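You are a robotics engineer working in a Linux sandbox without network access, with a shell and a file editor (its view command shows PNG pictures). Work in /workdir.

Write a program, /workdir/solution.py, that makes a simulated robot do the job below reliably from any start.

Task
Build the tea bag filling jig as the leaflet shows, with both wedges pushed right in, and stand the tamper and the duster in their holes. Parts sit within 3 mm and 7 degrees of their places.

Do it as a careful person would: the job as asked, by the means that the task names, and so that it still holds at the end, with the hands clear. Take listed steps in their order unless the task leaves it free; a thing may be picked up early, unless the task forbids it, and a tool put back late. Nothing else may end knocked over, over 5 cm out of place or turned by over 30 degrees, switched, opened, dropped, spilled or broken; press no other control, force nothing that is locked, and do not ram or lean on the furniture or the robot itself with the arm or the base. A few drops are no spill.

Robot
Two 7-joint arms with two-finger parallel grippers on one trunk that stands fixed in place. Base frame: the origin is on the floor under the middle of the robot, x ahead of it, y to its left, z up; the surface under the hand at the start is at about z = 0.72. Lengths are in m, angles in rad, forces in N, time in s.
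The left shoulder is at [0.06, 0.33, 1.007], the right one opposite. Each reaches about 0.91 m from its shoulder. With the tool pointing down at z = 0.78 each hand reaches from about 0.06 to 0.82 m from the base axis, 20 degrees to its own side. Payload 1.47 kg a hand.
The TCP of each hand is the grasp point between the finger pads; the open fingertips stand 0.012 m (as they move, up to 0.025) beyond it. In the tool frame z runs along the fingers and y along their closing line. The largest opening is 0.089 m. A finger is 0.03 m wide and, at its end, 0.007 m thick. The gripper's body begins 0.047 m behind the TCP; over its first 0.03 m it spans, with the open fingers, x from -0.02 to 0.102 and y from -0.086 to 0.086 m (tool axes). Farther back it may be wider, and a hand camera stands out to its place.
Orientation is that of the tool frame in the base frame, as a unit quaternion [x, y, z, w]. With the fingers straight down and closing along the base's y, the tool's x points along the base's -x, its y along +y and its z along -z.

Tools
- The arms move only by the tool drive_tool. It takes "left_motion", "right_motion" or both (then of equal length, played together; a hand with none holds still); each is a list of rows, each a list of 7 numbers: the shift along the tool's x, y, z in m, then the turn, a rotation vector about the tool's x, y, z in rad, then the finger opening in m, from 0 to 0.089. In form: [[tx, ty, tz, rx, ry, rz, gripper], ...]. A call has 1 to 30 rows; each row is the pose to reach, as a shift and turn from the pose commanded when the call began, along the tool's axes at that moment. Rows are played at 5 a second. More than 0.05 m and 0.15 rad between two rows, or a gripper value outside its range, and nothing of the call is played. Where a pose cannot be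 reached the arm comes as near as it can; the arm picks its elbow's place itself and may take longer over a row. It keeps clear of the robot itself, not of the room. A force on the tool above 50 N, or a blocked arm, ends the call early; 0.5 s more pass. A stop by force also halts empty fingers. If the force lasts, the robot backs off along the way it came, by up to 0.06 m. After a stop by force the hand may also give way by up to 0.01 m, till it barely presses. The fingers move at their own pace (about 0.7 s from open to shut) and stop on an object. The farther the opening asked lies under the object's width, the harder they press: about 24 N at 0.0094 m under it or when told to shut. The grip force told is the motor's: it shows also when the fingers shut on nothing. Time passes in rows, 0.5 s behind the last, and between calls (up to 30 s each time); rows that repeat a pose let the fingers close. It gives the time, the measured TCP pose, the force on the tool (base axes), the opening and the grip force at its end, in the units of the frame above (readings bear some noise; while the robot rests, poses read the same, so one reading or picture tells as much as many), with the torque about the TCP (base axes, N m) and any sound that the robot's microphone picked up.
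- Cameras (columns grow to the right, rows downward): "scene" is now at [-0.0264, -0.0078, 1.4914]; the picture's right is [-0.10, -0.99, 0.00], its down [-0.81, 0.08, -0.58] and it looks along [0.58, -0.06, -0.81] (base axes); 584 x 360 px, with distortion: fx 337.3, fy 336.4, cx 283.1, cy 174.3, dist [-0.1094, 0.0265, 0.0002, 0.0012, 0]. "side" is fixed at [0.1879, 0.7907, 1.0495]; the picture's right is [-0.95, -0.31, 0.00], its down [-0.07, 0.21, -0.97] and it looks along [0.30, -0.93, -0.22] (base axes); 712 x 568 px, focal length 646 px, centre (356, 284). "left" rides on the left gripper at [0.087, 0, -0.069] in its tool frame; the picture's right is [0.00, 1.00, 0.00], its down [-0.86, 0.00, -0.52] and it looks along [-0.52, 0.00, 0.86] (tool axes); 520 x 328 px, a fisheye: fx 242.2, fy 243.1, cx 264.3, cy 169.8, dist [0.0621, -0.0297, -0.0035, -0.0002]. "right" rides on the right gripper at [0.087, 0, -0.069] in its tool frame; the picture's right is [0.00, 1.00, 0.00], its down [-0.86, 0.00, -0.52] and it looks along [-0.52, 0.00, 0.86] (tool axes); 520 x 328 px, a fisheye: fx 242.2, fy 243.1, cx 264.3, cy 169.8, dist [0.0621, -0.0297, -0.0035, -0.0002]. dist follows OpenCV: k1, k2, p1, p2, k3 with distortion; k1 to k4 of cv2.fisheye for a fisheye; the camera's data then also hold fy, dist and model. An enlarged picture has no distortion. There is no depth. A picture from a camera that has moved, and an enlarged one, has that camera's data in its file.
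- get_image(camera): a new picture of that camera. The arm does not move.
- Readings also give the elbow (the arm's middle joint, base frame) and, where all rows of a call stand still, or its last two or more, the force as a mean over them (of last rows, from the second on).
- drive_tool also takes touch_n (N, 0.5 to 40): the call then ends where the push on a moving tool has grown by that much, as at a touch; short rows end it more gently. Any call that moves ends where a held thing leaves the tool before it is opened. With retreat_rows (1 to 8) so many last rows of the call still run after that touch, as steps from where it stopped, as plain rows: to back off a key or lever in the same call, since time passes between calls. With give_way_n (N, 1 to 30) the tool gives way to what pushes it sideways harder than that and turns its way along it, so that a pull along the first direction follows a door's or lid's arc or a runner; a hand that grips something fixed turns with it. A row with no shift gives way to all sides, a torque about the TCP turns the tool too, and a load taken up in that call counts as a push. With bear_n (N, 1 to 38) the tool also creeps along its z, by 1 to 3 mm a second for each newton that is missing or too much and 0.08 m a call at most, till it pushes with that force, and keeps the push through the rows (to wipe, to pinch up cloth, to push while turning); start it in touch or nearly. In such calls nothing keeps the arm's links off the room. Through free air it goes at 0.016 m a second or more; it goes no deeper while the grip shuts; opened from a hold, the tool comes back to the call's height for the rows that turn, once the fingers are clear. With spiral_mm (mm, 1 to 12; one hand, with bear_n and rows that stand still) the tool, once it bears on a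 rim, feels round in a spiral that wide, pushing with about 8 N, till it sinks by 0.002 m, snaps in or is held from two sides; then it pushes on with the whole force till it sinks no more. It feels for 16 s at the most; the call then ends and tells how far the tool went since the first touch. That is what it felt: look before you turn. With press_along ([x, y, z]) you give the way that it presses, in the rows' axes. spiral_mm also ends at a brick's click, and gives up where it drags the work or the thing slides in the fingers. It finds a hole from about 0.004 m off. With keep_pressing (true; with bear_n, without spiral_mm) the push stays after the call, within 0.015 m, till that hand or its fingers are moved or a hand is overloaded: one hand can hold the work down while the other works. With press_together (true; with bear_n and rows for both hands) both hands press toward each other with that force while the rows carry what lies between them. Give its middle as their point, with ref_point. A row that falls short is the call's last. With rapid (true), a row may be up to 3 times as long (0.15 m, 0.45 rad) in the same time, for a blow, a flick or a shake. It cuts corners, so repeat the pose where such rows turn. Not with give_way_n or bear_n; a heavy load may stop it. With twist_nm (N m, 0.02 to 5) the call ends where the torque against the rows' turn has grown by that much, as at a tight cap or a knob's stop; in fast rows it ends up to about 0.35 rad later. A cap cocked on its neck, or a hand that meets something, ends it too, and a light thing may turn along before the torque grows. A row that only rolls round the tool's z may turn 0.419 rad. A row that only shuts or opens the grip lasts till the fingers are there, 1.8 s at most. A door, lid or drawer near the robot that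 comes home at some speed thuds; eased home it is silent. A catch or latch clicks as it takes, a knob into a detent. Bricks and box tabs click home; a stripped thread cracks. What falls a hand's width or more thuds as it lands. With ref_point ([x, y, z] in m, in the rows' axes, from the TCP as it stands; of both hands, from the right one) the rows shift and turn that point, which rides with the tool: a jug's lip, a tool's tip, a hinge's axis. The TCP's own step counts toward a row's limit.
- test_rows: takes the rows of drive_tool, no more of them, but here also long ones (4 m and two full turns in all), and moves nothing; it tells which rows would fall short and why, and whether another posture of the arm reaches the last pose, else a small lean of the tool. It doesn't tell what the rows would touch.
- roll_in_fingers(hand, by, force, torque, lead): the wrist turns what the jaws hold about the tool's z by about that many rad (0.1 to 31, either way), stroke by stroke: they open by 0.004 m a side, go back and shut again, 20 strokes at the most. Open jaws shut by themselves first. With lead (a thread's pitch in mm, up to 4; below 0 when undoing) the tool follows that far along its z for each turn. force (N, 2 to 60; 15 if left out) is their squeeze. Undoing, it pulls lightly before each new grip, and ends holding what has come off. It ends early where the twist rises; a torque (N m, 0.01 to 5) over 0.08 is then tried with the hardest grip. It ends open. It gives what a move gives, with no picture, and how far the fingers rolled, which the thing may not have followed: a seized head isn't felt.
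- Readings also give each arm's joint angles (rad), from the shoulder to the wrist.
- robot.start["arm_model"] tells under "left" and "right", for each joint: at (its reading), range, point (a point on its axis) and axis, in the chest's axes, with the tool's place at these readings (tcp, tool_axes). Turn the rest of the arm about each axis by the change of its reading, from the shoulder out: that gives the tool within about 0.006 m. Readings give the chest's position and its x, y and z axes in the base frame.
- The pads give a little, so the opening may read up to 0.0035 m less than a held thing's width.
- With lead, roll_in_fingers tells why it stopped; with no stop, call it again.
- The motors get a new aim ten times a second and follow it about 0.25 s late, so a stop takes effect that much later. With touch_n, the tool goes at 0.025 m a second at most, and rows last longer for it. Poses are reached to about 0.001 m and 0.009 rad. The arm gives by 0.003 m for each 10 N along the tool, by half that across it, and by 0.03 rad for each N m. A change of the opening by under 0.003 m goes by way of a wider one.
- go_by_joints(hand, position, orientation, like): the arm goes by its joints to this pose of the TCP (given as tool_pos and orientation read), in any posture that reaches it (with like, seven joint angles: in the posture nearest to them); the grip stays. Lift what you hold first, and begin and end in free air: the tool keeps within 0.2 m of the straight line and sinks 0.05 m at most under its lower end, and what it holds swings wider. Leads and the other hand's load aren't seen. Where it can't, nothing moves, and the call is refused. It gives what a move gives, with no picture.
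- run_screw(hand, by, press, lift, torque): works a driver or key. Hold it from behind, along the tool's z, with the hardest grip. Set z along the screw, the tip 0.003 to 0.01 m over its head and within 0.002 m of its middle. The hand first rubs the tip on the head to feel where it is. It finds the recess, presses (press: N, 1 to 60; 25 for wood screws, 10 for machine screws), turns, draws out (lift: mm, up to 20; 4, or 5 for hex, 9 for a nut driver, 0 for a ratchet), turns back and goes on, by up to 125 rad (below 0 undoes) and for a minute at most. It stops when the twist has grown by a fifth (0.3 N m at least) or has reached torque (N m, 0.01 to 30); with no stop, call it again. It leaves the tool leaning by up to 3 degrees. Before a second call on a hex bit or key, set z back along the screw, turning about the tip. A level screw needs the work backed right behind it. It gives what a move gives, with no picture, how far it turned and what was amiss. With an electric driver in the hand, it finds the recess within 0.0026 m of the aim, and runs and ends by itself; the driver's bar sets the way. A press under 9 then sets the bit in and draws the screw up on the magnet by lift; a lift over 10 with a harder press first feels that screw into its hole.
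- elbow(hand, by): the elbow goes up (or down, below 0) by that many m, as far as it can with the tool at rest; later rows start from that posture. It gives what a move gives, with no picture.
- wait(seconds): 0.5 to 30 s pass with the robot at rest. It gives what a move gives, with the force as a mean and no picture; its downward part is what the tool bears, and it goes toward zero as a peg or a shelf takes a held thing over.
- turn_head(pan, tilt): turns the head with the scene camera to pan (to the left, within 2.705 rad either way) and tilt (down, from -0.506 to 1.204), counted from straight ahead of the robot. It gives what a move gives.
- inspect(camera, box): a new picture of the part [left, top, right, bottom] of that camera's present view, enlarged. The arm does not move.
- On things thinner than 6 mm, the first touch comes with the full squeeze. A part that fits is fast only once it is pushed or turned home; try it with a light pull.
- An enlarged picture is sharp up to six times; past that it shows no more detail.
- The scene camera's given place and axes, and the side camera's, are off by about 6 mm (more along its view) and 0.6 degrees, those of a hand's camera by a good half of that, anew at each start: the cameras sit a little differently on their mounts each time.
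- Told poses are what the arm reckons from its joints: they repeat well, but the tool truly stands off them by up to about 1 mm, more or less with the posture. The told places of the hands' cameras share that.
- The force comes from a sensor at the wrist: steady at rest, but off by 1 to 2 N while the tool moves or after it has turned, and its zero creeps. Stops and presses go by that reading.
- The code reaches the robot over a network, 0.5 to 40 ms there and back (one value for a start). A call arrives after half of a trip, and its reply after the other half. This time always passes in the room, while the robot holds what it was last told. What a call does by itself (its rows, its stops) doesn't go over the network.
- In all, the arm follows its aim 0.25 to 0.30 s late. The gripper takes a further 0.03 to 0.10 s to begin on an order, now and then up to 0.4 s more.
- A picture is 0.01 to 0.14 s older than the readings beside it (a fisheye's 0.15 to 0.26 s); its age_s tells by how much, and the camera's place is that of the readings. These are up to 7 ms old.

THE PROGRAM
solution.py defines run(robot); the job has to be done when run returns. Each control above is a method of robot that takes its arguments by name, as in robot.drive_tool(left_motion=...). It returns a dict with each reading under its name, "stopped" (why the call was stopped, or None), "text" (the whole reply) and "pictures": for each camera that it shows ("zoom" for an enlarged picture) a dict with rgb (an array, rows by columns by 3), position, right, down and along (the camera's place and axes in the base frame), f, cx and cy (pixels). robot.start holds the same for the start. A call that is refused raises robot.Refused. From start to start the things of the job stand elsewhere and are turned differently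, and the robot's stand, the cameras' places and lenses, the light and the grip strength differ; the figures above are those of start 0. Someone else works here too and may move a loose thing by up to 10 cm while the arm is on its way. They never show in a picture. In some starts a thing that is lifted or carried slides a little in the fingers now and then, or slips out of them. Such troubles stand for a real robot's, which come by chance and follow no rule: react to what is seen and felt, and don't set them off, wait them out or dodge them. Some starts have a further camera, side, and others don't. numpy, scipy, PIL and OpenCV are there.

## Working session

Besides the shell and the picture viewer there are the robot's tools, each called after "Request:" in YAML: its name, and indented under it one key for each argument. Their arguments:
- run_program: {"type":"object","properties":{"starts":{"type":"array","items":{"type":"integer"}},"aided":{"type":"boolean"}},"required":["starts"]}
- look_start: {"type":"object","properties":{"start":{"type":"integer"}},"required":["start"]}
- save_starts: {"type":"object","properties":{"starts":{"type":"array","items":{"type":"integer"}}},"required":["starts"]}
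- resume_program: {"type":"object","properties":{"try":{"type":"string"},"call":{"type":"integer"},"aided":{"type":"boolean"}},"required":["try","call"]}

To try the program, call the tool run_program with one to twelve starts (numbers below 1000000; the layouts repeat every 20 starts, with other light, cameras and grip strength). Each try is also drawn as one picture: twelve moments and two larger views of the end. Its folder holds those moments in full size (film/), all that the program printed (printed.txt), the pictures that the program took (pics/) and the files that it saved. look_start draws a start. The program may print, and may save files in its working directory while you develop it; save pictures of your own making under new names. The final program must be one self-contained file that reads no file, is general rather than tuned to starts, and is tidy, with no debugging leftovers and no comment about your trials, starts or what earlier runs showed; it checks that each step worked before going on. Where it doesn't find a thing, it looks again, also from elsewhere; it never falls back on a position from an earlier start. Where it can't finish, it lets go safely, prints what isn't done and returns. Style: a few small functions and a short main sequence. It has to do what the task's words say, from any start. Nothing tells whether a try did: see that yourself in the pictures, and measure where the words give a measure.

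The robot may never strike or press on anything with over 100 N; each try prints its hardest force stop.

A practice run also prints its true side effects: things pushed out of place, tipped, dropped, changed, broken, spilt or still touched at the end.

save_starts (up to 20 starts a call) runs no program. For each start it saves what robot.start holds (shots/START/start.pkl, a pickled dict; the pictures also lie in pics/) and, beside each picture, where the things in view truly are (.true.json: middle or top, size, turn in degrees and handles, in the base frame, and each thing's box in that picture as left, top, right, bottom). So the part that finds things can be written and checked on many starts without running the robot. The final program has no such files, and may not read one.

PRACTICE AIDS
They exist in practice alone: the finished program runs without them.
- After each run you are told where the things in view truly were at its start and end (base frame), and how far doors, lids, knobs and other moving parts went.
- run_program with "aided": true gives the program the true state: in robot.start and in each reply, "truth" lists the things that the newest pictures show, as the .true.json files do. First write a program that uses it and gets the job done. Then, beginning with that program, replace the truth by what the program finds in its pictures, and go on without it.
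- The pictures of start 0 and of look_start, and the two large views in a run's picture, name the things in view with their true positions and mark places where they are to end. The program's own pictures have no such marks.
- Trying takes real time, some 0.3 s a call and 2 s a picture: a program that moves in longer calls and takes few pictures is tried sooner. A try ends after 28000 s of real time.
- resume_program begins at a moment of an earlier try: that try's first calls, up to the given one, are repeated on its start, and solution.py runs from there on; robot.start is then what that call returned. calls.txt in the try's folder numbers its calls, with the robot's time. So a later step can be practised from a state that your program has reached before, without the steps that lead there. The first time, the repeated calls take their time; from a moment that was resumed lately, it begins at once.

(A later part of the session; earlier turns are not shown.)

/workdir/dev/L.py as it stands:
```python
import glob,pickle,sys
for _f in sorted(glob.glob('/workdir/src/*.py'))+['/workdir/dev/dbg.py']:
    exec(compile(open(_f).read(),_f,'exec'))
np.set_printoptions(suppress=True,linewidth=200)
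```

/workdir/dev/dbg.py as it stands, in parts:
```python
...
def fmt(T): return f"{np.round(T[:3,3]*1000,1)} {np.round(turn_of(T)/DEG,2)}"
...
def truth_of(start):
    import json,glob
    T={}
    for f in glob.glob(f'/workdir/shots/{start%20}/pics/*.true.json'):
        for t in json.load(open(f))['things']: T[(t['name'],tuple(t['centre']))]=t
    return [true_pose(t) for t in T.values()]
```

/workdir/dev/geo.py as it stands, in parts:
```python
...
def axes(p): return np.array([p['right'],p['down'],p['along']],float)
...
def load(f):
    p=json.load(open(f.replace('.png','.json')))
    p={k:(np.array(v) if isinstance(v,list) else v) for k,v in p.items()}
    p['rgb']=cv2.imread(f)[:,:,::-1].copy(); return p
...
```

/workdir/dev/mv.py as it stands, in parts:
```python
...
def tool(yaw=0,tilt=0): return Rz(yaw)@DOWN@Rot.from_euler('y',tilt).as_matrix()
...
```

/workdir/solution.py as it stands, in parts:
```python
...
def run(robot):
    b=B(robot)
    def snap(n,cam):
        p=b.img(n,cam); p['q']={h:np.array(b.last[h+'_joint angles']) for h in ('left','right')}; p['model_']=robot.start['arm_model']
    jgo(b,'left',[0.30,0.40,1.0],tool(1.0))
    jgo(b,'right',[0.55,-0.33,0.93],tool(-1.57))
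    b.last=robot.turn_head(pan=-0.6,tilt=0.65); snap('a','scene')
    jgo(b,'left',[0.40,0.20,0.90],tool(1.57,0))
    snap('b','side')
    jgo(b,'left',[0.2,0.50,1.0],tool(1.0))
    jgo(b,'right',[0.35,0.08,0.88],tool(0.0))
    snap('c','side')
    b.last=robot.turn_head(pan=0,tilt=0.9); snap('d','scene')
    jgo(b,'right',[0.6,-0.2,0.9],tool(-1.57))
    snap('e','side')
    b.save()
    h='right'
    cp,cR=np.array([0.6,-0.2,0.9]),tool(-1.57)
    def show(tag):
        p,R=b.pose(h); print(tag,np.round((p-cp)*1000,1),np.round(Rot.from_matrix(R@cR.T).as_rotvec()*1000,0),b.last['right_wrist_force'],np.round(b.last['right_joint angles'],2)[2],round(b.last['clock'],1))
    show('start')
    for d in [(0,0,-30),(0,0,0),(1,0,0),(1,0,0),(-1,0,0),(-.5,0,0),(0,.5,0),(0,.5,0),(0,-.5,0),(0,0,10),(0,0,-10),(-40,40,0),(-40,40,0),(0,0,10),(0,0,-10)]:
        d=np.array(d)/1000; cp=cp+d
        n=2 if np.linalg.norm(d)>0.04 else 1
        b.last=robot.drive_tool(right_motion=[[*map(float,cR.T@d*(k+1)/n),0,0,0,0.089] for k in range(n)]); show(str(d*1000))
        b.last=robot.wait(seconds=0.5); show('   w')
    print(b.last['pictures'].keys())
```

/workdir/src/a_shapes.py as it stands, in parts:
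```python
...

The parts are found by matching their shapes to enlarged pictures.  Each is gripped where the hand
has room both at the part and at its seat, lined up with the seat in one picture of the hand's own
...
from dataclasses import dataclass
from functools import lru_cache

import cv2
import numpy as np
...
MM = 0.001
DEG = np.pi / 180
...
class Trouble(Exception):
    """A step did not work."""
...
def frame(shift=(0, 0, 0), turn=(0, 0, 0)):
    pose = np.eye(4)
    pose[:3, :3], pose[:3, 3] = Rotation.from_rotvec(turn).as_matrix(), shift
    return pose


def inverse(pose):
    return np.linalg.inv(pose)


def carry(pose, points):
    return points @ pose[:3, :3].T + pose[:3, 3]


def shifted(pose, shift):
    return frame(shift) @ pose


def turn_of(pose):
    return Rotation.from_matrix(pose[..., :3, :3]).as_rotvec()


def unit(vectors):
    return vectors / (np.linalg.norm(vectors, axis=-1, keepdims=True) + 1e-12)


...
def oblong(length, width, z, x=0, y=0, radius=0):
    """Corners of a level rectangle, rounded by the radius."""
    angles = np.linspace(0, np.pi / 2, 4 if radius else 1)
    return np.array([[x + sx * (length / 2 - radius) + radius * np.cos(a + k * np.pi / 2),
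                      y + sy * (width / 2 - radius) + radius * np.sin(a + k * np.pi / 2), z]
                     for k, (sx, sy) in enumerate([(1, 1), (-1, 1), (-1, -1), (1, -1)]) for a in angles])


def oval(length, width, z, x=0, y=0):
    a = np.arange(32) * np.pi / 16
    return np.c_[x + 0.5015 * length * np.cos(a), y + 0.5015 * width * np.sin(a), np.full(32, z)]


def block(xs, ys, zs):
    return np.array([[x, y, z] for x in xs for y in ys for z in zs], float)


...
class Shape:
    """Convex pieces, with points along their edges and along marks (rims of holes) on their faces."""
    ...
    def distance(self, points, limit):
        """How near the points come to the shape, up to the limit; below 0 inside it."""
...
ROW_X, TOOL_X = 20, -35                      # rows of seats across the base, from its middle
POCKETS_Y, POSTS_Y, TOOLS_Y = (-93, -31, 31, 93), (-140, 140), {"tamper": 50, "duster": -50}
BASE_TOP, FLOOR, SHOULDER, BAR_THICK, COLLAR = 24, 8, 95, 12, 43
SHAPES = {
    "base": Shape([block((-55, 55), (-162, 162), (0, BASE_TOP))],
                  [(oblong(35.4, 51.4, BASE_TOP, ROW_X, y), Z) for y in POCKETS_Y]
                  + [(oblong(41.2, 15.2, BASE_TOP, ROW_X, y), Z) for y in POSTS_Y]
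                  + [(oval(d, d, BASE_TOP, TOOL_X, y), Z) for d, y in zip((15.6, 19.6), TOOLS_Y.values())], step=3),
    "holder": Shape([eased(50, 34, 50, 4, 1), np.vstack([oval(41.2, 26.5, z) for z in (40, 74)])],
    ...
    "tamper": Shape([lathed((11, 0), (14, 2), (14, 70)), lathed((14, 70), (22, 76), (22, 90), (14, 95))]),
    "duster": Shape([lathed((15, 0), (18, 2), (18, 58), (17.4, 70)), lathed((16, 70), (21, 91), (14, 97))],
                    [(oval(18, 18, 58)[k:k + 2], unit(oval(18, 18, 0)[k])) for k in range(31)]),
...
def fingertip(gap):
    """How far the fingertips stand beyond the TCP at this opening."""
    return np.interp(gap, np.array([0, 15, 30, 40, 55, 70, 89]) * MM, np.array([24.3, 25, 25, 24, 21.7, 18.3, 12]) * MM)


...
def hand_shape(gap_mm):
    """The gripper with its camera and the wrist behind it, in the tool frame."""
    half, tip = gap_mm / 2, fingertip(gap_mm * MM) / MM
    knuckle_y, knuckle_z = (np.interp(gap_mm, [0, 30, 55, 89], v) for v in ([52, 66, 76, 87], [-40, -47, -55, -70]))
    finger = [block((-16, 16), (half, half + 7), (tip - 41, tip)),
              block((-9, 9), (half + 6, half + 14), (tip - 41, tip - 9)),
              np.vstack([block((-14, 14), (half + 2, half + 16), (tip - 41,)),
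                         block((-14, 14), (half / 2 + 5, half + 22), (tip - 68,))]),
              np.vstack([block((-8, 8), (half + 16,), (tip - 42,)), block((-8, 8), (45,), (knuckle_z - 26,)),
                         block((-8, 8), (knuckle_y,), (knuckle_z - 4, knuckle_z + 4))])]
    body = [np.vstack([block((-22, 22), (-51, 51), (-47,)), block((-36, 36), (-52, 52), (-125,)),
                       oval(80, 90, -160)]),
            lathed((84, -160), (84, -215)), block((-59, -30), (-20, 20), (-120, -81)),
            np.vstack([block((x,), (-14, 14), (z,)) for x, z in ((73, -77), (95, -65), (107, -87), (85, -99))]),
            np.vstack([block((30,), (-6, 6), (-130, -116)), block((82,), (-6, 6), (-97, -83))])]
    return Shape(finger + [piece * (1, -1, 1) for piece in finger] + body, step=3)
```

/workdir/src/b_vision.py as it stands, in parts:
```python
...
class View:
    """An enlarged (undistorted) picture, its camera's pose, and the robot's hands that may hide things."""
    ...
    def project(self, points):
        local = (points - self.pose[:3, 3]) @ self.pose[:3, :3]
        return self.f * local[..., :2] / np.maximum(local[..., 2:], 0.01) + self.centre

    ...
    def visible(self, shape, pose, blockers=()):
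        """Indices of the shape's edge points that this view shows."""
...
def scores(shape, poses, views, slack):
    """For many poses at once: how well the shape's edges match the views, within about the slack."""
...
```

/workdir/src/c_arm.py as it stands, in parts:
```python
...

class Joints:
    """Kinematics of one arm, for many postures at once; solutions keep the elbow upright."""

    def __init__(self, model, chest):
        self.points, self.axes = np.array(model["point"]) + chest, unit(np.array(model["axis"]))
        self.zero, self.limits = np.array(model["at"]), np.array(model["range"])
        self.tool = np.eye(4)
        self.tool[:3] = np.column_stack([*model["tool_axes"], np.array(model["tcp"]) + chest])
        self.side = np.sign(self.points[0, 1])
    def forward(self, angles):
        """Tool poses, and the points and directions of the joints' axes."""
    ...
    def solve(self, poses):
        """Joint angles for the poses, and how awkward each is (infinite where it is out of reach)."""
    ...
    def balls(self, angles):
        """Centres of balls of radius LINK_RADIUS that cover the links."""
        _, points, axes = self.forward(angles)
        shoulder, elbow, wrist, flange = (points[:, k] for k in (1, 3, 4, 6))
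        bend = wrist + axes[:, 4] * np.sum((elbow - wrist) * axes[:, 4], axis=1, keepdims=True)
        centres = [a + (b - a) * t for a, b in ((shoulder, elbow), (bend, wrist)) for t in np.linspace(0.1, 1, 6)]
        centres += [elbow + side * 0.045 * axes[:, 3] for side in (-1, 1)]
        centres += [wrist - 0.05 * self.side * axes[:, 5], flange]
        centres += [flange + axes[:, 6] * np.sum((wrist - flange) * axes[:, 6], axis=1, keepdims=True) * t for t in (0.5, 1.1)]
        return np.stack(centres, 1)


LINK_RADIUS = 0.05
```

View /workdir/v/m.png

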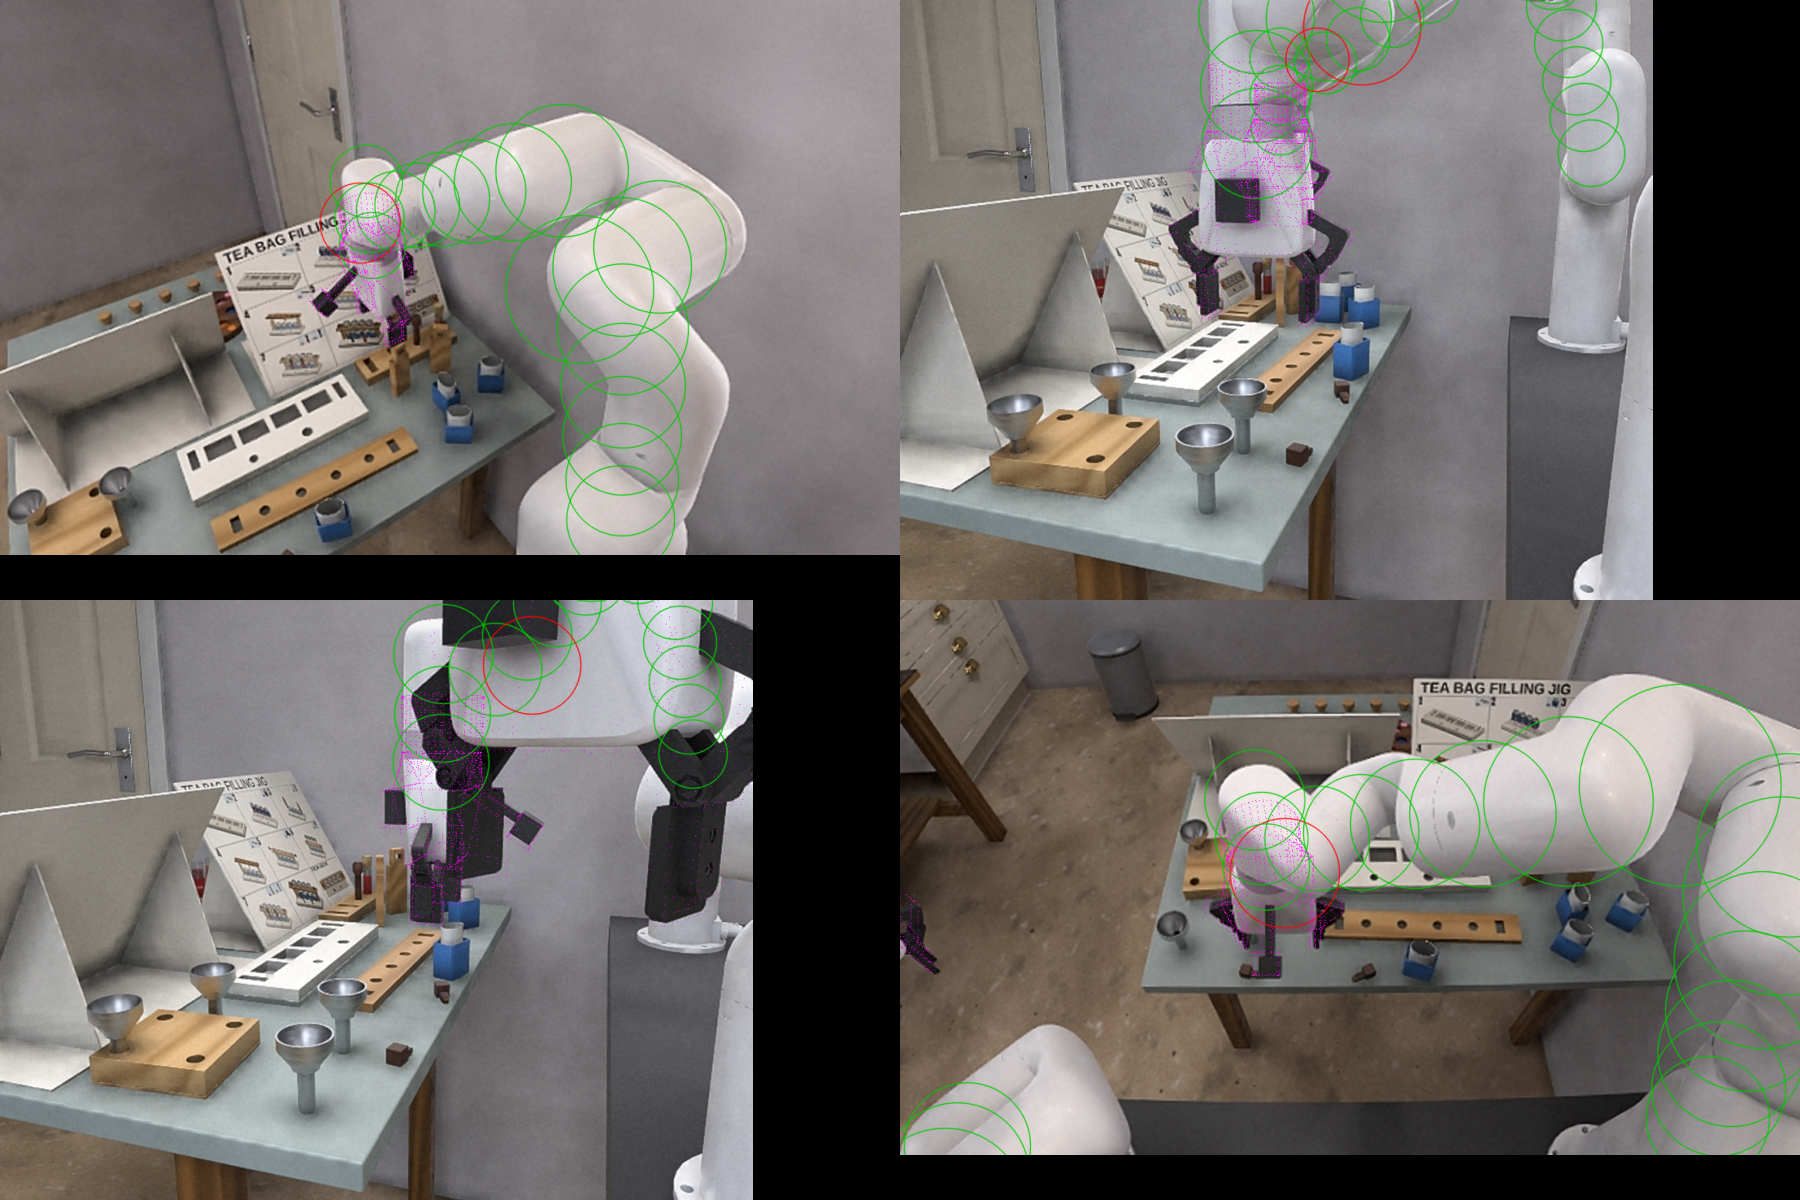

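```bash
cd /workdir; python - <<'EOF'
import re
s=open('src/c_arm.py').read()
a=s.index("        centres += [elbow + side"); b=s.index("        return np.stack(centres, 1)")
s=s[:a]+'''        above = axes[:, 6] * np.sum((wrist - flange) * axes[:, 6], axis=1, keepdims=True)
        centres += [elbow + 0.085 * self.side * axes[:, 3], bend + 0.04 * self.side * axes[:, 3],
                    wrist - 0.05 * self.side * axes[:, 5], flange + 0.6 * above, flange + 1.1 * above]
'''+s[b:]
s=s.replace("\n\nLINK_RADIUS = 0.05\n","").replace("class Joints:","LINK_RADIUS = 0.05\n\n\nclass Joints:")
open('src/c_arm.py','w').write(s)
s=open('src/a_shapes.py').read()
s=s.replace('''    "duster": Shape(''','''    "funnel rack": Shape([block((-61, 61), (-61, 61), (0, 30))],
                         [(oval(17.6, 17.6, 30, x, y), Z) for x in (-43, 43) for y in (-43, 43)], step=3),
    "tool rack": Shape([block((-30, 30), (-110, 110), (0, 24))],
                       [(oblong(41.2, 15.2, 24, 0, y), Z) for y in (85, 30)]
                       + [(oval(d, d, 24, 0, y), Z) for d, y in ((15.6, -25), (19.6, -80))], step=3),
    "duster": Shape(''')
open('src/a_shapes.py','w').write(s)
EOF
cat > src/d_plan.py <<'EOF'

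# ---------------------------------------------------------------- room for the hand

@dataclass(eq=False)
class Thing:
    kind: str
    pose: np.ndarray
    seated: bool = False

    @property
    def body(self):
        return SHAPES[self.kind], self.pose

    @property
    def middle(self):
        return carry(self.pose, SHAPES[self.kind].middle)


TABLE_X, TABLE_Y = (-250, 85), (-460, 440)                 # the working area round the base, in mm
SURROUNDINGS = Shape([block((-900, 600), (-585, -485), (-100, 900)),                       # the wall
                      np.vstack([block((85, 270), (-455, -20), (0,)), block((232, 270), (-455, -20), (275,))]),
                      np.vstack([block((90, 270), (5, 435), (0,)), block((120, 270), (5, 435), (273,))])], step=6)
UNSURVEYED = Shape([block(TABLE_X, TABLE_Y, (0, 150))], step=20)


def clearance(shape, pose, bodies, limit):
    """The least gap between a shape and the bodies, up to the limit."""
    for other, place in bodies:
        into = inverse(place) @ pose
        middle = carry(into, shape.middle)
        if np.linalg.norm(middle - np.clip(middle, other.low, other.high)) < shape.radius + limit:
            limit = other.distance(carry(into, shape.skin), limit)
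            limit = shape.distance(carry(inverse(into), other.skin), limit)
    return limit


def lowest(shape, pose):
    return carry(pose, shape.corners)[:, 2].min()


@dataclass(eq=False)
class Grip:
    tool: np.ndarray        # the tool's pose in the part's frame
    width: float
    cost: float

    def hand(self, slack):
        return hand_shape(round(min(self.width + slack, 0.089) / MM))


# For each part: the closing axis, the width, the point between the pads, how far the fingertips go
# past that point (all in mm), and a cost that ranks the grips.
HOLDS = {
    "holder": [(Y, 34, (0, 0, 38), 11, 0), (Y, 34, (0, 0, 43), 7, 0.4), (X, 50, (0, 0, 38), 11, 0.3),
               (X, 50, (0, 0, 43), 7, 0.7)],
    "upright": [(X, 14, (0, 0, 104), 14, 0), (X, 14, (0, 0, 116), 10, 0.4), (Y, 26, (0, 0, 113), 12, 0.2),
                (Y, 40, (0, 0, 86), 10, 0.3)],
    "bar": [(Y, 54, (x, 0, 6), 4, abs(x) / 25) for x in (0, -15, 15, -30, 30, -45, 45)],
    "wedge": [(side * Y, 18, (x, 0, 9), 6.5, cost) for side in (-1, 1) for x, cost in ((20, 0), (11, 2))],
    "funnel": [(Y, 52, (0, 0, 69), 12, 0)],
    "tamper": [(Y, 22, (0, 0, 83), 12, 0)],
    "duster": [(Y, 18, (0, 0, 56), 10, 0), (Y, 20, (0, 0, 72), 12, 0.5)],
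}
SPINS = {"holder": 2, "upright": 2, "bar": 2, "wedge": 1, "funnel": 24, "tamper": 24, "duster": 24}


@lru_cache(None)
def grips(kind):
    """All ways to hold a part: each hold with the fingers leaning about the closing axis."""
    found = []
    for across, width, point, past, cost in HOLDS[kind]:
        level = np.eye(4)
        level[:3] = np.column_stack([np.cross(across, -Z), across, -Z, np.array(point) * MM])
        for lean in np.arange(-180, 180, 10) * DEG:
            reach = past * MM - fingertip(width * MM) - (kind in ("bar", "wedge")) * 13 * MM * abs(np.sin(lean))
            grip = Grip(level @ frame(turn=Y * lean) @ frame(Z * reach), width * MM, cost)
            if clearance(grip.hand(8 * MM), grip.tool, [(SHAPES[kind], np.eye(4))], 0.01) > 3 * MM:
                found.append(grip)
    return found


def spins(kind):
    """The turns about its own axis that leave a part looking the same."""
    return np.array([frame(turn=Z * 2 * np.pi * k / SPINS[kind]) for k in range(SPINS[kind])])


@dataclass
class Stance:
    """A hand's pose at a part, with the part's matching pose and the spare opening of the fingers."""
    tool: np.ndarray
    part: np.ndarray
    slack: float
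    cost: float


class Site:
    """The stances that one hand can take at one pose of a part, worked out as they are asked for."""

    def __init__(self, joints, kind, pose, bodies, jig, rise, slacks, wanted):
        self.joints, self.bodies, self.jig = joints, bodies, jig
        self.rise, self.slacks, self.wanted = rise, slacks, wanted
        self.parts, self.known = pose @ spins(kind), {}
        self.tools = np.array([self.parts @ grip.tool for grip in grips(kind)])
        lean = np.arccos(np.clip(-self.tools[..., 2, 2], -1, 1))
        tried = (lean < 66 * DEG) & (np.abs(self.tools[..., 2, 1]) < 0.3)
        self.costs, self.angles = np.full(lean.shape, np.inf), np.zeros((*lean.shape, 7))
        if tried.any():
            self.angles[tried], low = joints.solve(self.tools[tried])
            above, high = joints.solve(shifted(self.tools[tried], Z * rise))
            high[np.abs(above - self.angles[tried]).max(axis=1) > 1] = np.inf
            self.costs[tried] = 0.6 * low + 0.3 * high + (lean[tried] / (35 * DEG)) ** 2

    def best(self, index, grip):
        if index not in self.known:
            best = Stance(None, None, 0, np.inf)
            for k in np.argsort(self.costs[index]):
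                for extra, slack in enumerate(self.slacks):
                    cost = self.costs[index, k] + 0.6 * extra
                    if cost < best.cost:
                        cost += self.crowding(grip, slack, self.tools[index, k], self.angles[index, k])
                    if cost < best.cost:
                        best = Stance(self.tools[index, k], self.parts[k], slack, cost)
            self.known[index] = best
        return self.known[index]

    def crowding(self, grip, slack, tool, angles):
        """A cost for how near the hand and the arm come to things on the way down."""
        if lowest(grip.hand(0), tool) < self.jig[2, 3] + 1.4 * MM:
            return np.inf
        links = SURROUNDINGS.distance(carry(inverse(self.jig), self.joints.balls(angles[None])[0]), 1) - LINK_RADIUS
        room = min(self.wanted, links - 5 * MM)
        for rise in np.array([0, 0.2, 0.45, 1]) * self.rise:
            room = clearance(grip.hand(slack), shifted(tool, Z * rise), self.bodies, room)
            if room < 0.2 * self.wanted:
                return np.inf
        return 4 * (1 - room / self.wanted) ** 2


def best_transfer(kind, source, target):
    """The cheapest grip that suits both sites: cost, grip and the two stances."""
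    best = (np.inf, None, None, None)
    floor = np.array([grip.cost for grip in grips(kind)]) + source.costs.min(axis=1) + target.costs.min(axis=1)
    for index in np.argsort(floor):
        if floor[index] >= best[0]:
            break
        grip = grips(kind)[index]
        down = target.best(index, grip)
        up = source.best(index, grip) if np.isfinite(down.cost) else down
        if grip.cost + up.cost + down.cost < best[0]:
            best = (grip.cost + up.cost + down.cost, grip, up, down)
    return best


def seats(kind):
    """Where the parts of a kind belong, in the base's frame."""
    bar_top, across = FLOOR + SHOULDER + BAR_THICK, Z * np.pi / 2
    places = {"holder": [((ROW_X, y, FLOOR), across) for y in POCKETS_Y],
              "upright": [((ROW_X, y, FLOOR), across) for y in POSTS_Y],
              "bar": [((ROW_X, 0, FLOOR + SHOULDER), across)],
              "wedge": [((ROW_X, y + np.sign(y) * 5.5, bar_top), np.sign(y) * across) for y in POSTS_Y],
              "funnel": [((ROW_X, y, bar_top - COLLAR), 0 * Z) for y in POCKETS_Y],
              **{tool: [((TOOL_X, y, FLOOR), 0 * Z)] for tool, y in TOOLS_Y.items()}}
    return [frame(np.array(place) * MM, turn) for place, turn in places[kind]]

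EOF
cat > dev/t4.py <<'EOF'
from L import *
t=time.time(); print({k:len(grips(k)) for k in HOLDS},time.time()-t)
for s in (map(int,sys.argv[1:]) if len(sys.argv)>1 else range(20)):
    t=time.time()
    T=[Thing(*a) for a in truth_of(s)]; jig=[x for x in T if x.kind=='base'][0].pose
    d=pickle.load(open(f'shots/{s}/start.pkl','rb'))
    J={h:Joints(d['arm_model'][h],np.array(d['chest position'])) for h in ('left','right')}
    out=[]
    for kind in ['holder','upright','bar','wedge','funnel','tamper','duster']:
        for seat in seats(kind):
            seat=jig@seat; best=(np.inf,)
            for h in J:
                tg=Site(J[h],kind,seat,[x.body for x in T if x.seated or x.kind!=kind]+[(SURROUNDINGS,jig)],jig,0.05,[6*MM],6*MM)
                for p in T:
                    if p.kind==kind and not p.seated:
                        src=Site(J[h],kind,p.pose,[x.body for x in T if x is not p]+[(SURROUNDINGS,jig)],jig,0.08,[16*MM,9*MM],12*MM)
                        r=best_transfer(kind,src,tg)
                        if r[0]<best[0]: best=(*r,p,h)
            if np.isfinite(best[0]):
                c,g,up,dn,p,h=best; p.pose=seat; p.seated=True
                out.append(f"{kind[0]}{h[0].upper()}{g.width*1000:.0f}/{np.degrees(np.arccos(np.clip(-dn.tool[2,2],-1,1))):.0f}:{c:.1f}")
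            else:
                out.append(kind[0]+':NONE'); p=[p for p in T if p.kind==kind and not p.seated][0]; p.pose=seat; p.seated=True
    print(s,' '.join(out),round(time.time()-t))
EOF
python dev/t4.py
```

```text
{'holder': 126, 'upright': 85, 'bar': 128, 'wedge': 144, 'funnel': 29, 'tamper': 31, 'duster': 58} 0.7739355564117432
0 hR34/0:0.0 hR34/0:0.1 hR34/0:0.2 hR34/0:0.1 uR14/0:0.0 uR14/0:0.0 bR54/0:0.1 wR18/0:1.5 w:NONE fR52/0:0.0 fR52/10:0.2 fL52/10:0.2 fL52/10:0.2 tR22/0:0.0 dR18/10:0.3 10
1 hR34/0:0.0 hR34/0:0.0 hL34/0:0.0 hR34/0:0.1 uR14/0:0.0 uR14/0:0.0 bR54/0:1.1 wR18/0:1.4 wL18/0:1.5 fR52/0:0.0 fR52/0:0.0 fL52/10:0.2 fL52/0:1.5 tR22/0:0.0 dR18/10:0.3 18
2 hR34/0:0.1 hR34/10:0.6 hR34/10:2.4 h:NONE uR26/0:0.2 uR14/10:0.2 b:NONE w:NONE wL18/0:1.7 fR52/0:0.0 fL52/0:0.0 fL52/0:0.0 fL52/0:0.0 tR22/0:0.0 dR18/10:0.4 19
3 hR34/0:0.0 hR34/0:0.1 hR34/0:0.1 hR34/10:2.6 uR14/0:0.0 uR14/0:0.0 bR54/0:2.8 wR18/0:1.4 wR18/0:1.4 fR52/0:0.0 fR52/10:0.2 fL52/10:0.2 fL52/0:0.0 tR22/0:0.0 dR18/10:0.3 14
4 hR34/0:0.1 hR34/0:0.1 hR34/0:0.1 hR34/10:0.3 uR14/0:0.0 uR14/10:0.2 bL54/10:0.2 wR18/0:1.4 w:NONE fR52/0:0.0 fR52/0:0.0 fR52/0:0.0 fL52/0:0.0 tR22/0:0.0 dR18/10:0.4 9
5 hR34/0:0.0 hR34/0:0.0 hR34/0:0.1 hR34/20:1.1 uR14/0:0.0 uL14/10:0.2 bR54/0:3.1 wR18/0:2.8 wL18/0:1.4 fR52/10:0.2 fR52/10:0.2 fL52/10:0.4 fL52/10:0.2 tR22/0:0.0 dR18/10:0.3 12
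6 hR34/0:0.1 hR34/0:0.1 hR34/10:0.2 hR34/10:2.2 uR14/0:0.0 uR14/20:0.7 bL54/10:1.8 wR18/0:1.4 wL18/0:1.5 fR52/0:0.0 fR52/10:0.2 fL52/0:0.1 fL52/0:0.0 tR22/0:0.0 dR18/10:0.2 13
7 hR34/0:0.0 hL34/0:0.0 hR34/0:0.1 hR34/30:3.7 uR14/0:0.0 uR14/10:0.2 b:NONE wR18/0:1.4 wL18/0:1.6 fL52/10:0.2 fL52/0:0.0 fL52/0:0.0 fL52/0:0.0 tR22/0:0.0 dR18/10:0.2 17
8 hR34/0:0.0 hR34/0:0.0 hR34/0:0.0 hR34/0:0.1 uR14/0:0.0 uR26/0:0.4 bR54/0:1.3 w:NONE w:NONE fR52/0:0.0 fR52/0:0.0 fR52/0:0.1 fL52/0:0.0 tR22/0:0.0 dR18/10:0.3 14
9 hR34/0:0.0 hR34/0:0.0 hR34/10:0.2 h:NONE uR14/0:0.0 uR14/10:0.2 bR54/0:2.3 wR18/0:1.9 w:NONE fR52/0:0.0 fR52/0:0.1 fR52/30:1.5 fL52/20:0.8 tR22/10:0.2 dR18/10:0.3 14
10 hR34/0:0.0 hR34/0:0.0 hR34/0:0.2 hR34/20:1.4 uR14/0:0.0 uR14/20:0.7 bR54/0:0.8 w:NONE wL18/0:3.7 fR52/20:0.7 fL52/10:0.2 fL52/0:0.1 fL52/0:0.0 tR22/0:0.0 dR18/10:0.2 15
11 hR34/0:0.1 hR34/0:0.1 hR34/0:0.6 hR34/0:0.9 uR14/0:0.0 uR26/10:0.7 bR54/0:0.1 wR18/0:1.4 wR18/0:1.4 fR52/10:0.3 fR52/10:0.6 fL52/10:0.2 fL52/10:2.0 tR22/0:0.0 dR18/10:0.3 21
12 hR34/0:0.0 hR34/0:0.1 hR34/0:0.4 hL34/30:4.3 uR14/0:0.0 uR14/0:0.1 bL54/0:0.0 wR18/0:1.4 wL18/20:3.5 fR52/0:0.0 fL52/10:0.2 fL52/0:0.0 fL52/0:0.0 tR22/0:0.0 dR18/10:0.3 10
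13 hR34/0:0.0 hL34/0:0.1 hR34/0:0.1 hR34/10:0.5 uR14/0:0.0 uR14/0:0.2 bL54/0:0.0 wR18/0:1.5 wR18/0:1.4 fR52/0:0.0 fR52/0:0.0 fL52/0:0.0 fL52/0:0.0 tR22/0:0.0 dR18/10:0.4 8
14 hR34/0:0.1 hR34/0:0.1 hR34/10:0.2 h:NONE uR14/0:0.0 uR14/20:0.7 bR54/0:3.7 w:NONE w:NONE fR52/0:0.0 fL52/10:0.2 fL52/0:0.1 fL52/0:0.0 tR22/0:0.0 dR18/10:0.2 15
15 hR34/0:0.0 hL34/0:0.0 hR34/0:0.1 hR34/20:4.1 uR14/0:0.0 uR14/10:0.2 bR54/0:0.0 wR18/0:1.4 wL18/0:1.5 fL52/10:0.2 fL52/0:0.0 fL52/0:0.0 fL52/0:0.2 tR22/0:0.0 dR18/10:0.2 26
16 hR34/0:0.0 hR34/0:0.3 hR34/10:0.6 h:NONE uR14/0:0.0 uR14/10:0.2 bR54/0:1.0 wR18/0:1.4 w:NONE fR52/0:0.0 fR52/0:0.1 fR52/10:0.3 fL52/10:0.3 tR22/0:0.0 dR18/10:0.3 13
17 hR34/0:0.0 hR34/0:0.7 hR34/10:0.7 hR34/0:0.7 uR14/0:0.0 uR14/10:0.2 b:NONE wR18/0:1.4 wL18/0:1.4 fR52/0:0.0 fR52/0:0.1 fL52/10:0.4 fL52/10:0.2 tR22/0:0.0 dR18/10:0.3 12
18 hR34/0:0.0 hR34/0:0.1 hL34/0:0.0 hR34/10:1.3 uR14/0:0.0 uR14/0:0.0 bL54/0:0.0 wR18/0:1.4 wL18/0:1.6 fR52/0:0.0 fL52/0:0.0 fL52/0:0.0 fL52/0:0.0 tR22/0:0.0 dR18/10:0.3 10
19 hR34/0:0.0 hR34/0:0.0 hR34/0:0.4 hR34/20:2.6 uR14/0:0.0 uR14/10:0.2 bR54/0:0.0 wR18/0:1.4 wL18/0:1.4 fR52/0:0.0 fR52/10:0.3 fL52/10:0.4 fL52/20:1.8 tR22/0:0.0 dR18/10:0.3 17
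```

```bash
cd /workdir; python - <<'EOF'
s=open('src/d_plan.py').read()
s=s.replace('''UNSURVEYED = Shape([block(TABLE_X, TABLE_Y, (0, 150))], step=20)
''','''UNSURVEYED = Shape([block(TABLE_X, TABLE_Y, (0, 150))], step=20)
PARKED = {side: Shape([block((-200, 375), (side * 235, side * 500), (960, 1450))], step=20) for side in (-1, 1)}
''')
s=s.replace('''def lowest(shape, pose):''','''def link_room(joints, angles, walls):
    """The least gap between an arm's links and the walls."""
    centres = joints.balls(np.atleast_2d(angles)).reshape(-1, 3)
    return min(shape.distance(carry(inverse(pose), centres), 0.2) for shape, pose in walls) - LINK_RADIUS


def lowest(shape, pose):''')
s=s.replace('''    def __init__(self, joints, kind, pose, bodies, jig, rise, slacks, wanted):
        self.joints, self.bodies, self.jig = joints, bodies, jig
''','''    def __init__(self, joints, kind, pose, bodies, walls, table, rise, slacks, wanted):
        self.joints, self.bodies, self.walls, self.table = joints, bodies + walls, walls, table
''')
s=s.replace('''< self.jig[2, 3] + 1.4 * MM:''','''< self.table + 1.4 * MM:''')
s=s.replace('''        links = SURROUNDINGS.distance(carry(inverse(self.jig), self.joints.balls(angles[None])[0]), 1) - LINK_RADIUS
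        room = min(self.wanted, links - 5 * MM)
''','''        room = min(self.wanted, link_room(self.joints, angles, self.walls) - 5 * MM)
''')
open('src/d_plan.py','w').write(s)
s=open('src/a_shapes.py').read()
s=s.replace("block((-16, 16), (half, half + 7), (tip - 41, tip))","block((-16, 16), (half, half + 6.6), (tip - 41, tip))").replace("(half + 6, half + 14), (tip - 41, tip - 9)","(half + 6, half + 13.3), (tip - 41, tip - 9)")
s=s.replace("from functools import lru_cache\n","from functools import lru_cache\nfrom itertools import product\n")
open('src/a_shapes.py','w').write(s)
EOF
cat > src/e_hand.py <<'EOF'

# ---------------------------------------------------------------- driving a hand

POINTING_DOWN = frame(turn=Y * np.pi)
LENS = frame((0.087, 0, -0.069), Y * -0.544) @ frame(turn=Z * np.pi / 2)      # a hand's camera in its tool frame
WIDE_OPEN = 0.089


class Hand:
    """One arm with its gripper and camera.  aim is the commanded pose; grasp is the load's pose in the tool."""

    def __init__(self, robot, name, readings):
        self.robot, self.name, self.readings = robot, name, readings
        self.joints = Joints(robot.start["arm_model"][name], np.array(robot.start["chest position"]))
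        self.side = int(self.joints.side)
        self.aim, self.opening, self.mount = self.pose, WIDE_OPEN, np.eye(4)
        self.load = self.grasp = self.grip = None
        self.parked = False

    def reading(self, name):
        return np.array(self.readings[f"{self.name}_{name}"], float)

    @property
    def pose(self):
        return frame(self.reading("tool_pos"), Rotation.from_quat(self.reading("orientation")).as_rotvec())

    @property
    def shape(self):
        return hand_shape(int(np.clip(round(self.reading("finger_gap") / MM), 0, 89)))

    def call(self, control, aim=None, **arguments):
        """Use one of the robot's controls; tells why it stopped early, if it did."""
        reply = getattr(self.robot, control)(**arguments)
        self.readings.update(reply)
        self.aim = self.pose if reply["stopped"] else self.aim if aim is None else aim
        return reply["stopped"]

    def move(self, target, speed=0.12, **options):
        """Go straight to a pose."""
        change = inverse(self.aim) @ target
        shift, turn = change[:3, 3], turn_of(change)
        count = int(np.clip(np.ceil(max(np.linalg.norm(shift) / speed / 0.2, np.linalg.norm(turn) / 0.08)), 1, 30))
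        rows = [[*map(float, np.r_[shift, turn] * (k + 1) / count), float(self.opening)] for k in range(count)]
        return self.call("drive_tool", target, **{f"{self.name}_motion": rows}, **options)

    def rise(self, height, **options):
        return self.move(shifted(self.aim, Z * height), **options)

    def steer(self, target, **options):
        """Move so that the measured pose, rather than the commanded one, comes to the target."""
        return self.move(target @ inverse(self.pose) @ self.aim, **options)

    def swing(self, target, angles):
        """Go to a pose by the joints."""
        return self.call("go_by_joints", target, hand=self.name, position=target[:3, 3].tolist(), like=angles.tolist(),
                         orientation=Rotation.from_matrix(target[:3, :3]).as_quat().tolist())

    def set_fingers(self, opening):
        self.opening = float(np.clip(opening, 0, WIDE_OPEN))
        self.call("drive_tool", **{f"{self.name}_motion": [[0, 0, 0, 0, 0, 0, self.opening]] * 3})

    def look(self, points, settle=True):
        """An enlarged picture of the points from the hand's camera."""
        if settle:
            self.call("wait", seconds=0.5)
        lens = self.robot.start["pictures"][self.name]
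        local = carry(inverse(self.pose @ LENS), points)
        angle = np.arctan2(np.linalg.norm(local[:, :2], axis=1), local[:, 2])[:, None]
        pixels = lens["f"] * unit(local[:, :2]) * angle * (1 + lens["dist"][0] * angle ** 2) + (lens["cx"], lens["cy"])
        size = np.array(lens["rgb"].shape[1::-1])
        middle = np.clip((pixels.min(axis=0) + pixels.max(axis=0)) / 2, 50, size - 50)
        low = np.clip(np.minimum(pixels.min(axis=0) - 6, middle - 40), (70, 0), size)
        high = np.clip(np.maximum(pixels.max(axis=0) + 6, middle + 40), 0, size - (70, 0))
        picture = self.robot.inspect(camera=self.name, box=[int(v) for v in (*low, *high)])["pictures"]["zoom"]
        return View(picture, self.mount, [(self.shape, self.pose)])

EOF
cat > src/f_bench.py <<'EOF'

# ---------------------------------------------------------------- the bench: what is known, and getting about

class Bench:
    """The two hands, the jig's pose and all things on the table."""

    def __init__(self, robot):
        self.robot, self.readings = robot, dict(robot.start)
        self.hands = [Hand(robot, name, self.readings) for name in ("right", "left")]
        self.jig, self.things, self.surveyed = None, [], False

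    def of_kind(self, kind, seated=False):
        return [thing for thing in self.things if thing.kind == kind and thing.seated == seated]

    def bodies(self, *but):
        """All that stands on the table, without the things named and those in a hand."""
        held = [hand.load for hand in self.hands]
        found = [thing.body for thing in self.things if thing not in but and thing not in held]
        return found if self.surveyed else found + [(UNSURVEYED, self.jig)]

    def walls(self, hand):
        return [(SURROUNDINGS, self.jig), (PARKED[-hand.side], np.eye(4))]

    def room(self, hand, pose, angles, limit):
        """The least gaps of a hand and its load to the things on the table, and of the whole arm to the walls."""
        shapes = [(hand.shape, pose)] + ([(SHAPES[hand.load.kind], pose @ hand.grasp)] if hand.load else [])
        table = min(min(clearance(*shape, self.bodies(), limit), lowest(*shape) - self.jig[2, 3]) for shape in shapes)
        walls = min(clearance(*shape, self.walls(hand), limit) for shape in shapes)
        return np.array([table, min(walls, link_room(hand.joints, angles, self.walls(hand)))])

    def path_is_free(self, hand, postures):
        """Whether the arm keeps its distance while its joints run through the postures."""
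        ends = hand.joints.forward(postures[[0, -1]])[0]
        walls = min(self.room(hand, *end, 0.03)[1] for end in zip(ends, postures[[0, -1]]))
        needed = np.array([0.018, min(0.025, walls - 0.003)])
        path = np.vstack([np.linspace(a, b, 2 + int(np.max(np.abs(b - a) * (30, 30, 20, 30, 15, 15, 6))))
                          for a, b in zip(postures, postures[1:])])
        poses = hand.joints.forward(path)[0]
        if poses[:, 2, 3].min() < ends[:, 2, 3].min() - 0.04:
            return False
        order = np.argsort(np.arange(len(path)) % 5, kind="stable")
        return all(np.all(self.room(hand, poses[k], path[k], 0.03) >= needed) for k in order)

    def routes(self, hand, goal):
        """Ways to a pose: up, across by the joints (if need be by way of the open middle), and down."""
        def lifts(pose):
            raised = np.array([shifted(pose, Z * height) for height in np.arange(0, 0.25, 0.02)])
            angles, costs = hand.joints.solve(raised)
            return [(p, q) for p, q, cost in zip(raised, angles, costs)
                    if np.isfinite(cost) and self.room(hand, p, q, 0.03)[0] > 0.022][:7:2]

        def inward(pose):
            middle = np.array([0.42, self.jig[1, 3] + hand.side * 0.2, max(pose[2, 3], 1.0)])
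            return shifted(pose, (middle - pose[:3, 3]) * 0.6)

        now = hand.reading("joint angles")
        starts = [(hand.aim, now)] if self.room(hand, hand.aim, now, 0.03)[0] > 0.022 else []
        starts += [start for start in lifts(hand.aim) if abs(start[1][6] - now[6]) < 1]
        pairs = sorted(product(starts, lifts(goal)), key=lambda pair: pair[0][0][2, 3] + pair[1][0][2, 3])
        for detour in ((), (0,), (1,), (0, 1)):
            for pair in pairs:
                vias = [inward(pair[k][0]) for k in detour]
                angles, costs = hand.joints.solve(np.array(vias + [goal]))
                if np.all(np.isfinite(costs[:-1])):
                    yield [pair[0], *zip(vias, angles), pair[1]]

    def travel(self, hand, goal):
        """Bring a hand to a pose in free air."""
        for other in self.hands:
            if other is not hand and self.surveyed is not None:
                self.park(other)
        self.go(hand, goal)

    def go(self, hand, goal):
        hand.parked = False
        for route in self.routes(hand, goal):
            if self.path_is_free(hand, np.array([angles for _, angles in route])):
                stop = route[0][0] is not hand.aim and hand.move(route[0][0], speed=0.15)
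                for pose, angles in route[1:]:
                    stop = stop or hand.swing(pose, angles)
                stop = stop or (route[-1][0][2, 3] > goal[2, 3] + MM and hand.move(goal))
                if stop:
                    raise Trouble(f"the {hand.name} hand was stopped on its way: {stop}")
                return
        raise Trouble(f"the {hand.name} hand has no free way")

    def park(self, hand):
        if not hand.parked:
            self.go(hand, frame((0.28, hand.side * 0.345, 1.02), Z * hand.side * np.pi / 2) @ POINTING_DOWN)
            hand.parked = True

    def vantage(self, hand, target, heading, distance):
        """A free pose from which the hand's camera looks at the target, about along the heading."""
        options = []
        for swerve, pitch, scale in product((0, -20, 20, -45, 45), (65, 55, 75, 45), (1, 0.85, 1.15)):
            pose = frame(turn=Z * (heading + swerve * DEG)) @ frame(turn=Y * (pitch - 59) * DEG) @ POINTING_DOWN
            pose = shifted(pose, target - carry(pose @ LENS, Z * distance * scale))
            options.append((pose, abs(swerve) / 40 + abs(pitch - 65) / 30 + 3 * abs(scale - 1)))
        angles, costs = hand.joints.solve(np.array([pose for pose, _ in options]))
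        costs += [cost for _, cost in options]
        for k in np.argsort(costs):
            if np.isfinite(costs[k]) and np.all(self.room(hand, options[k][0], angles[k], 0.04) > (0.035, 0.02)):
                return options[k][0]
        return None

EOF
cat > src/g_survey.py <<'EOF'

# ---------------------------------------------------------------- finding the things

def outline(pose, xs, ys, zs):
    return carry(pose, block(xs, ys, zs) * MM)


def nearby(pose, reach, step, turns=(0,)):
    """Poses on a level grid round a pose, each turned by each of the angles."""
    span = np.arange(-reach, reach + step / 2, step)
    poses = np.array([frame(pose[:3, 3], Z * turn) @ shifted(pose, -pose[:3, 3]) for turn in turns])
    poses = np.repeat(poses[None], len(span) ** 2, axis=0)
    poses[:, :, :2, 3] += np.array(list(product(span, span)))[:, None]
    return poses.reshape(-1, 4, 4)


def find_base(bench):
    """The jig's rough pose from the head's camera."""
    lens, shape = bench.robot.start["pictures"]["scene"], SHAPES["base"]
    height, width = lens["rgb"].shape[:2]
    for pan, tilt in ((-0.15, 0.95), (-0.4, 0.9), (0.15, 0.9)):
        bench.hands[0].call("turn_head", pan=pan, tilt=tilt)
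        bench.hands[0].call("wait", seconds=0.5)
        box = [int(v) for v in (0.25 * width, 0.15 * height, 0.75 * width, 0.75 * height)]
        view = View(bench.robot.inspect(camera="scene", box=box)["pictures"]["zoom"])
        poses = nearby(frame((0.6, -0.05, 0.72)), 0.26, 0.008)
        pose = poses[scores(shape, poses, [view], 8 * MM).argmax()]
        poses = nearby(pose, 0.012, 0.003, np.arange(-8, 9, 2) * DEG)
        match = fit(shape, poses[scores(shape, poses, [view], 4 * MM).argmax()], [view],
                    (0.02, 0.02, 0.001, 0.002, 0.002, 0.1), reach=5 * MM)
        if match.quality > 0.55:
            return match.pose
    raise Trouble("the jig's base is not to be seen")


def survey_views(bench, hand):
    """Wide pictures of the hand's side of the table, from three directions."""
    views = []
    for heading, y in ((20, 0.2), (90, 0.2), (-80, 0.02)):
        target = carry(bench.jig, np.array([-0.08, hand.side * y, 0]))
        pose = bench.vantage(hand, target, hand.side * heading * DEG, 0.42)
        if pose is not None:
            bench.travel(hand, pose)
            views.append(hand.look(outline(frame(target), (-400, 400), (-400, 400), (0,))))
    return views


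def calibrate(bench, views):
    """Work out the jig's pose and how the hands' cameras sit on their mounts, from views of the base."""
    shape, sightings = SHAPES["base"], []
    for k, hand in enumerate(bench.hands):
        for view in views[hand]:
            poses = nearby(bench.jig, 0.03, 0.003)
            match = fit(shape, poses[scores(shape, poses, [view], 3 * MM).argmax()], [view],
                        (0.02, 0.02, 0.01, 0.02, 0.02, 0.03), reach=5 * MM)
            if match.quality > 0.65 and match.seen > 0.4:
                points = shape.points[view.visible(shape, match.pose)[::12]]
                sightings.append((k, view, points, view.project(carry(match.pose, points))))
    if min(sum(k == seen for seen, *_ in sightings) for k in (0, 1)) < 2:
        raise Trouble("the hands' cameras do not see the base well enough")

    def unpack(values):
        return frame(values[:3], Z * values[3]), [frame(v[:3], v[3:]) for v in values[4:].reshape(2, 6)]

    def errors(values):
        jig, mounts = unpack(values)
        misses = [values[4:] / np.tile([3 * MM] * 3 + [0.3 * DEG] * 3, 2), [(values[2] - 0.72) / (3 * MM)]]
        for k, view, points, pixels in sightings:
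            view.pose = view.told @ mounts[k]
            misses.append((view.project(carry(jig, points)) - pixels).ravel() * 6 / np.sqrt(len(points)))
        return np.concatenate(misses)

    bench.jig, mounts = unpack(least_squares(errors, np.r_[bench.jig[:3, 3], np.zeros(13)], x_scale=0.01).x)
    for hand, mount in zip(bench.hands, mounts):
        hand.mount = mount
        for view in views[hand]:
            view.pose = view.told @ mount

EOF
cat > dev/x_survey.py <<'EOF'
def run(robot):
    t0=time.time()
    bench=Bench(robot); bench.jig=find_base(bench); print('coarse',fmt(bench.jig))
    for hand in bench.hands[::-1]: bench.park(hand)
    views={hand:survey_views(bench,hand) for hand in bench.hands}
    calibrate(bench,views)
    print('jig',fmt(bench.jig),[fmt(h.mount) for h in bench.hands],[len(v) for v in views.values()],'t',bench.readings['clock'],round(time.time()-t0))
    for h in bench.hands:
        for v in views[h]: log(h.name,v.f,v.centre,fmt(inverse(v.hands[0][1]@LENS)@v.told))
    save('survey',dict(jig=bench.jig,views=[pack(v) for h in bench.hands for v in views[h]]))
EOF
cat >> dev/dbg.py <<'EOF'
import pickle
def log(*a):
    with open('log.txt','a') as f: print(*a,file=f)
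def save(n,o): pickle.dump(o,open(n+'.pkl','wb'))
def gap_of(shape): return int(round((shape.bounds[0][0][1])*2000))
def pack(v): return dict(rgb=v.rgb.astype(np.uint8),told=v.told,pose=v.pose,f=v.f,centre=v.centre,hands=[(gap_of(s),p) for s,p in v.hands])
def unpack_view(d):
    T=d['told']; v=View(dict(rgb=d['rgb'],right=T[:3,0],down=T[:3,1],along=T[:3,2],position=T[:3,3],f=d['f'],cx=d['centre'][0]+.5,cy=d['centre'][1]+.5),inverse(T)@d['pose'],[(hand_shape(g),p) for g,p in d['hands']])
    return v
EOF
cat > dev/build.sh <<'EOF'
#!/bin/bash
cd /workdir; cat src/*.py > solution.py
for f in "$@"; do cat dev/$f.py >> solution.py; done
python -c "import ast;ast.parse(open('solution.py').read())"; wc -l solution.py
EOF
chmod +x dev/build.sh; dev/build.sh dbg x_survey
```

```text
903 solution.py
```

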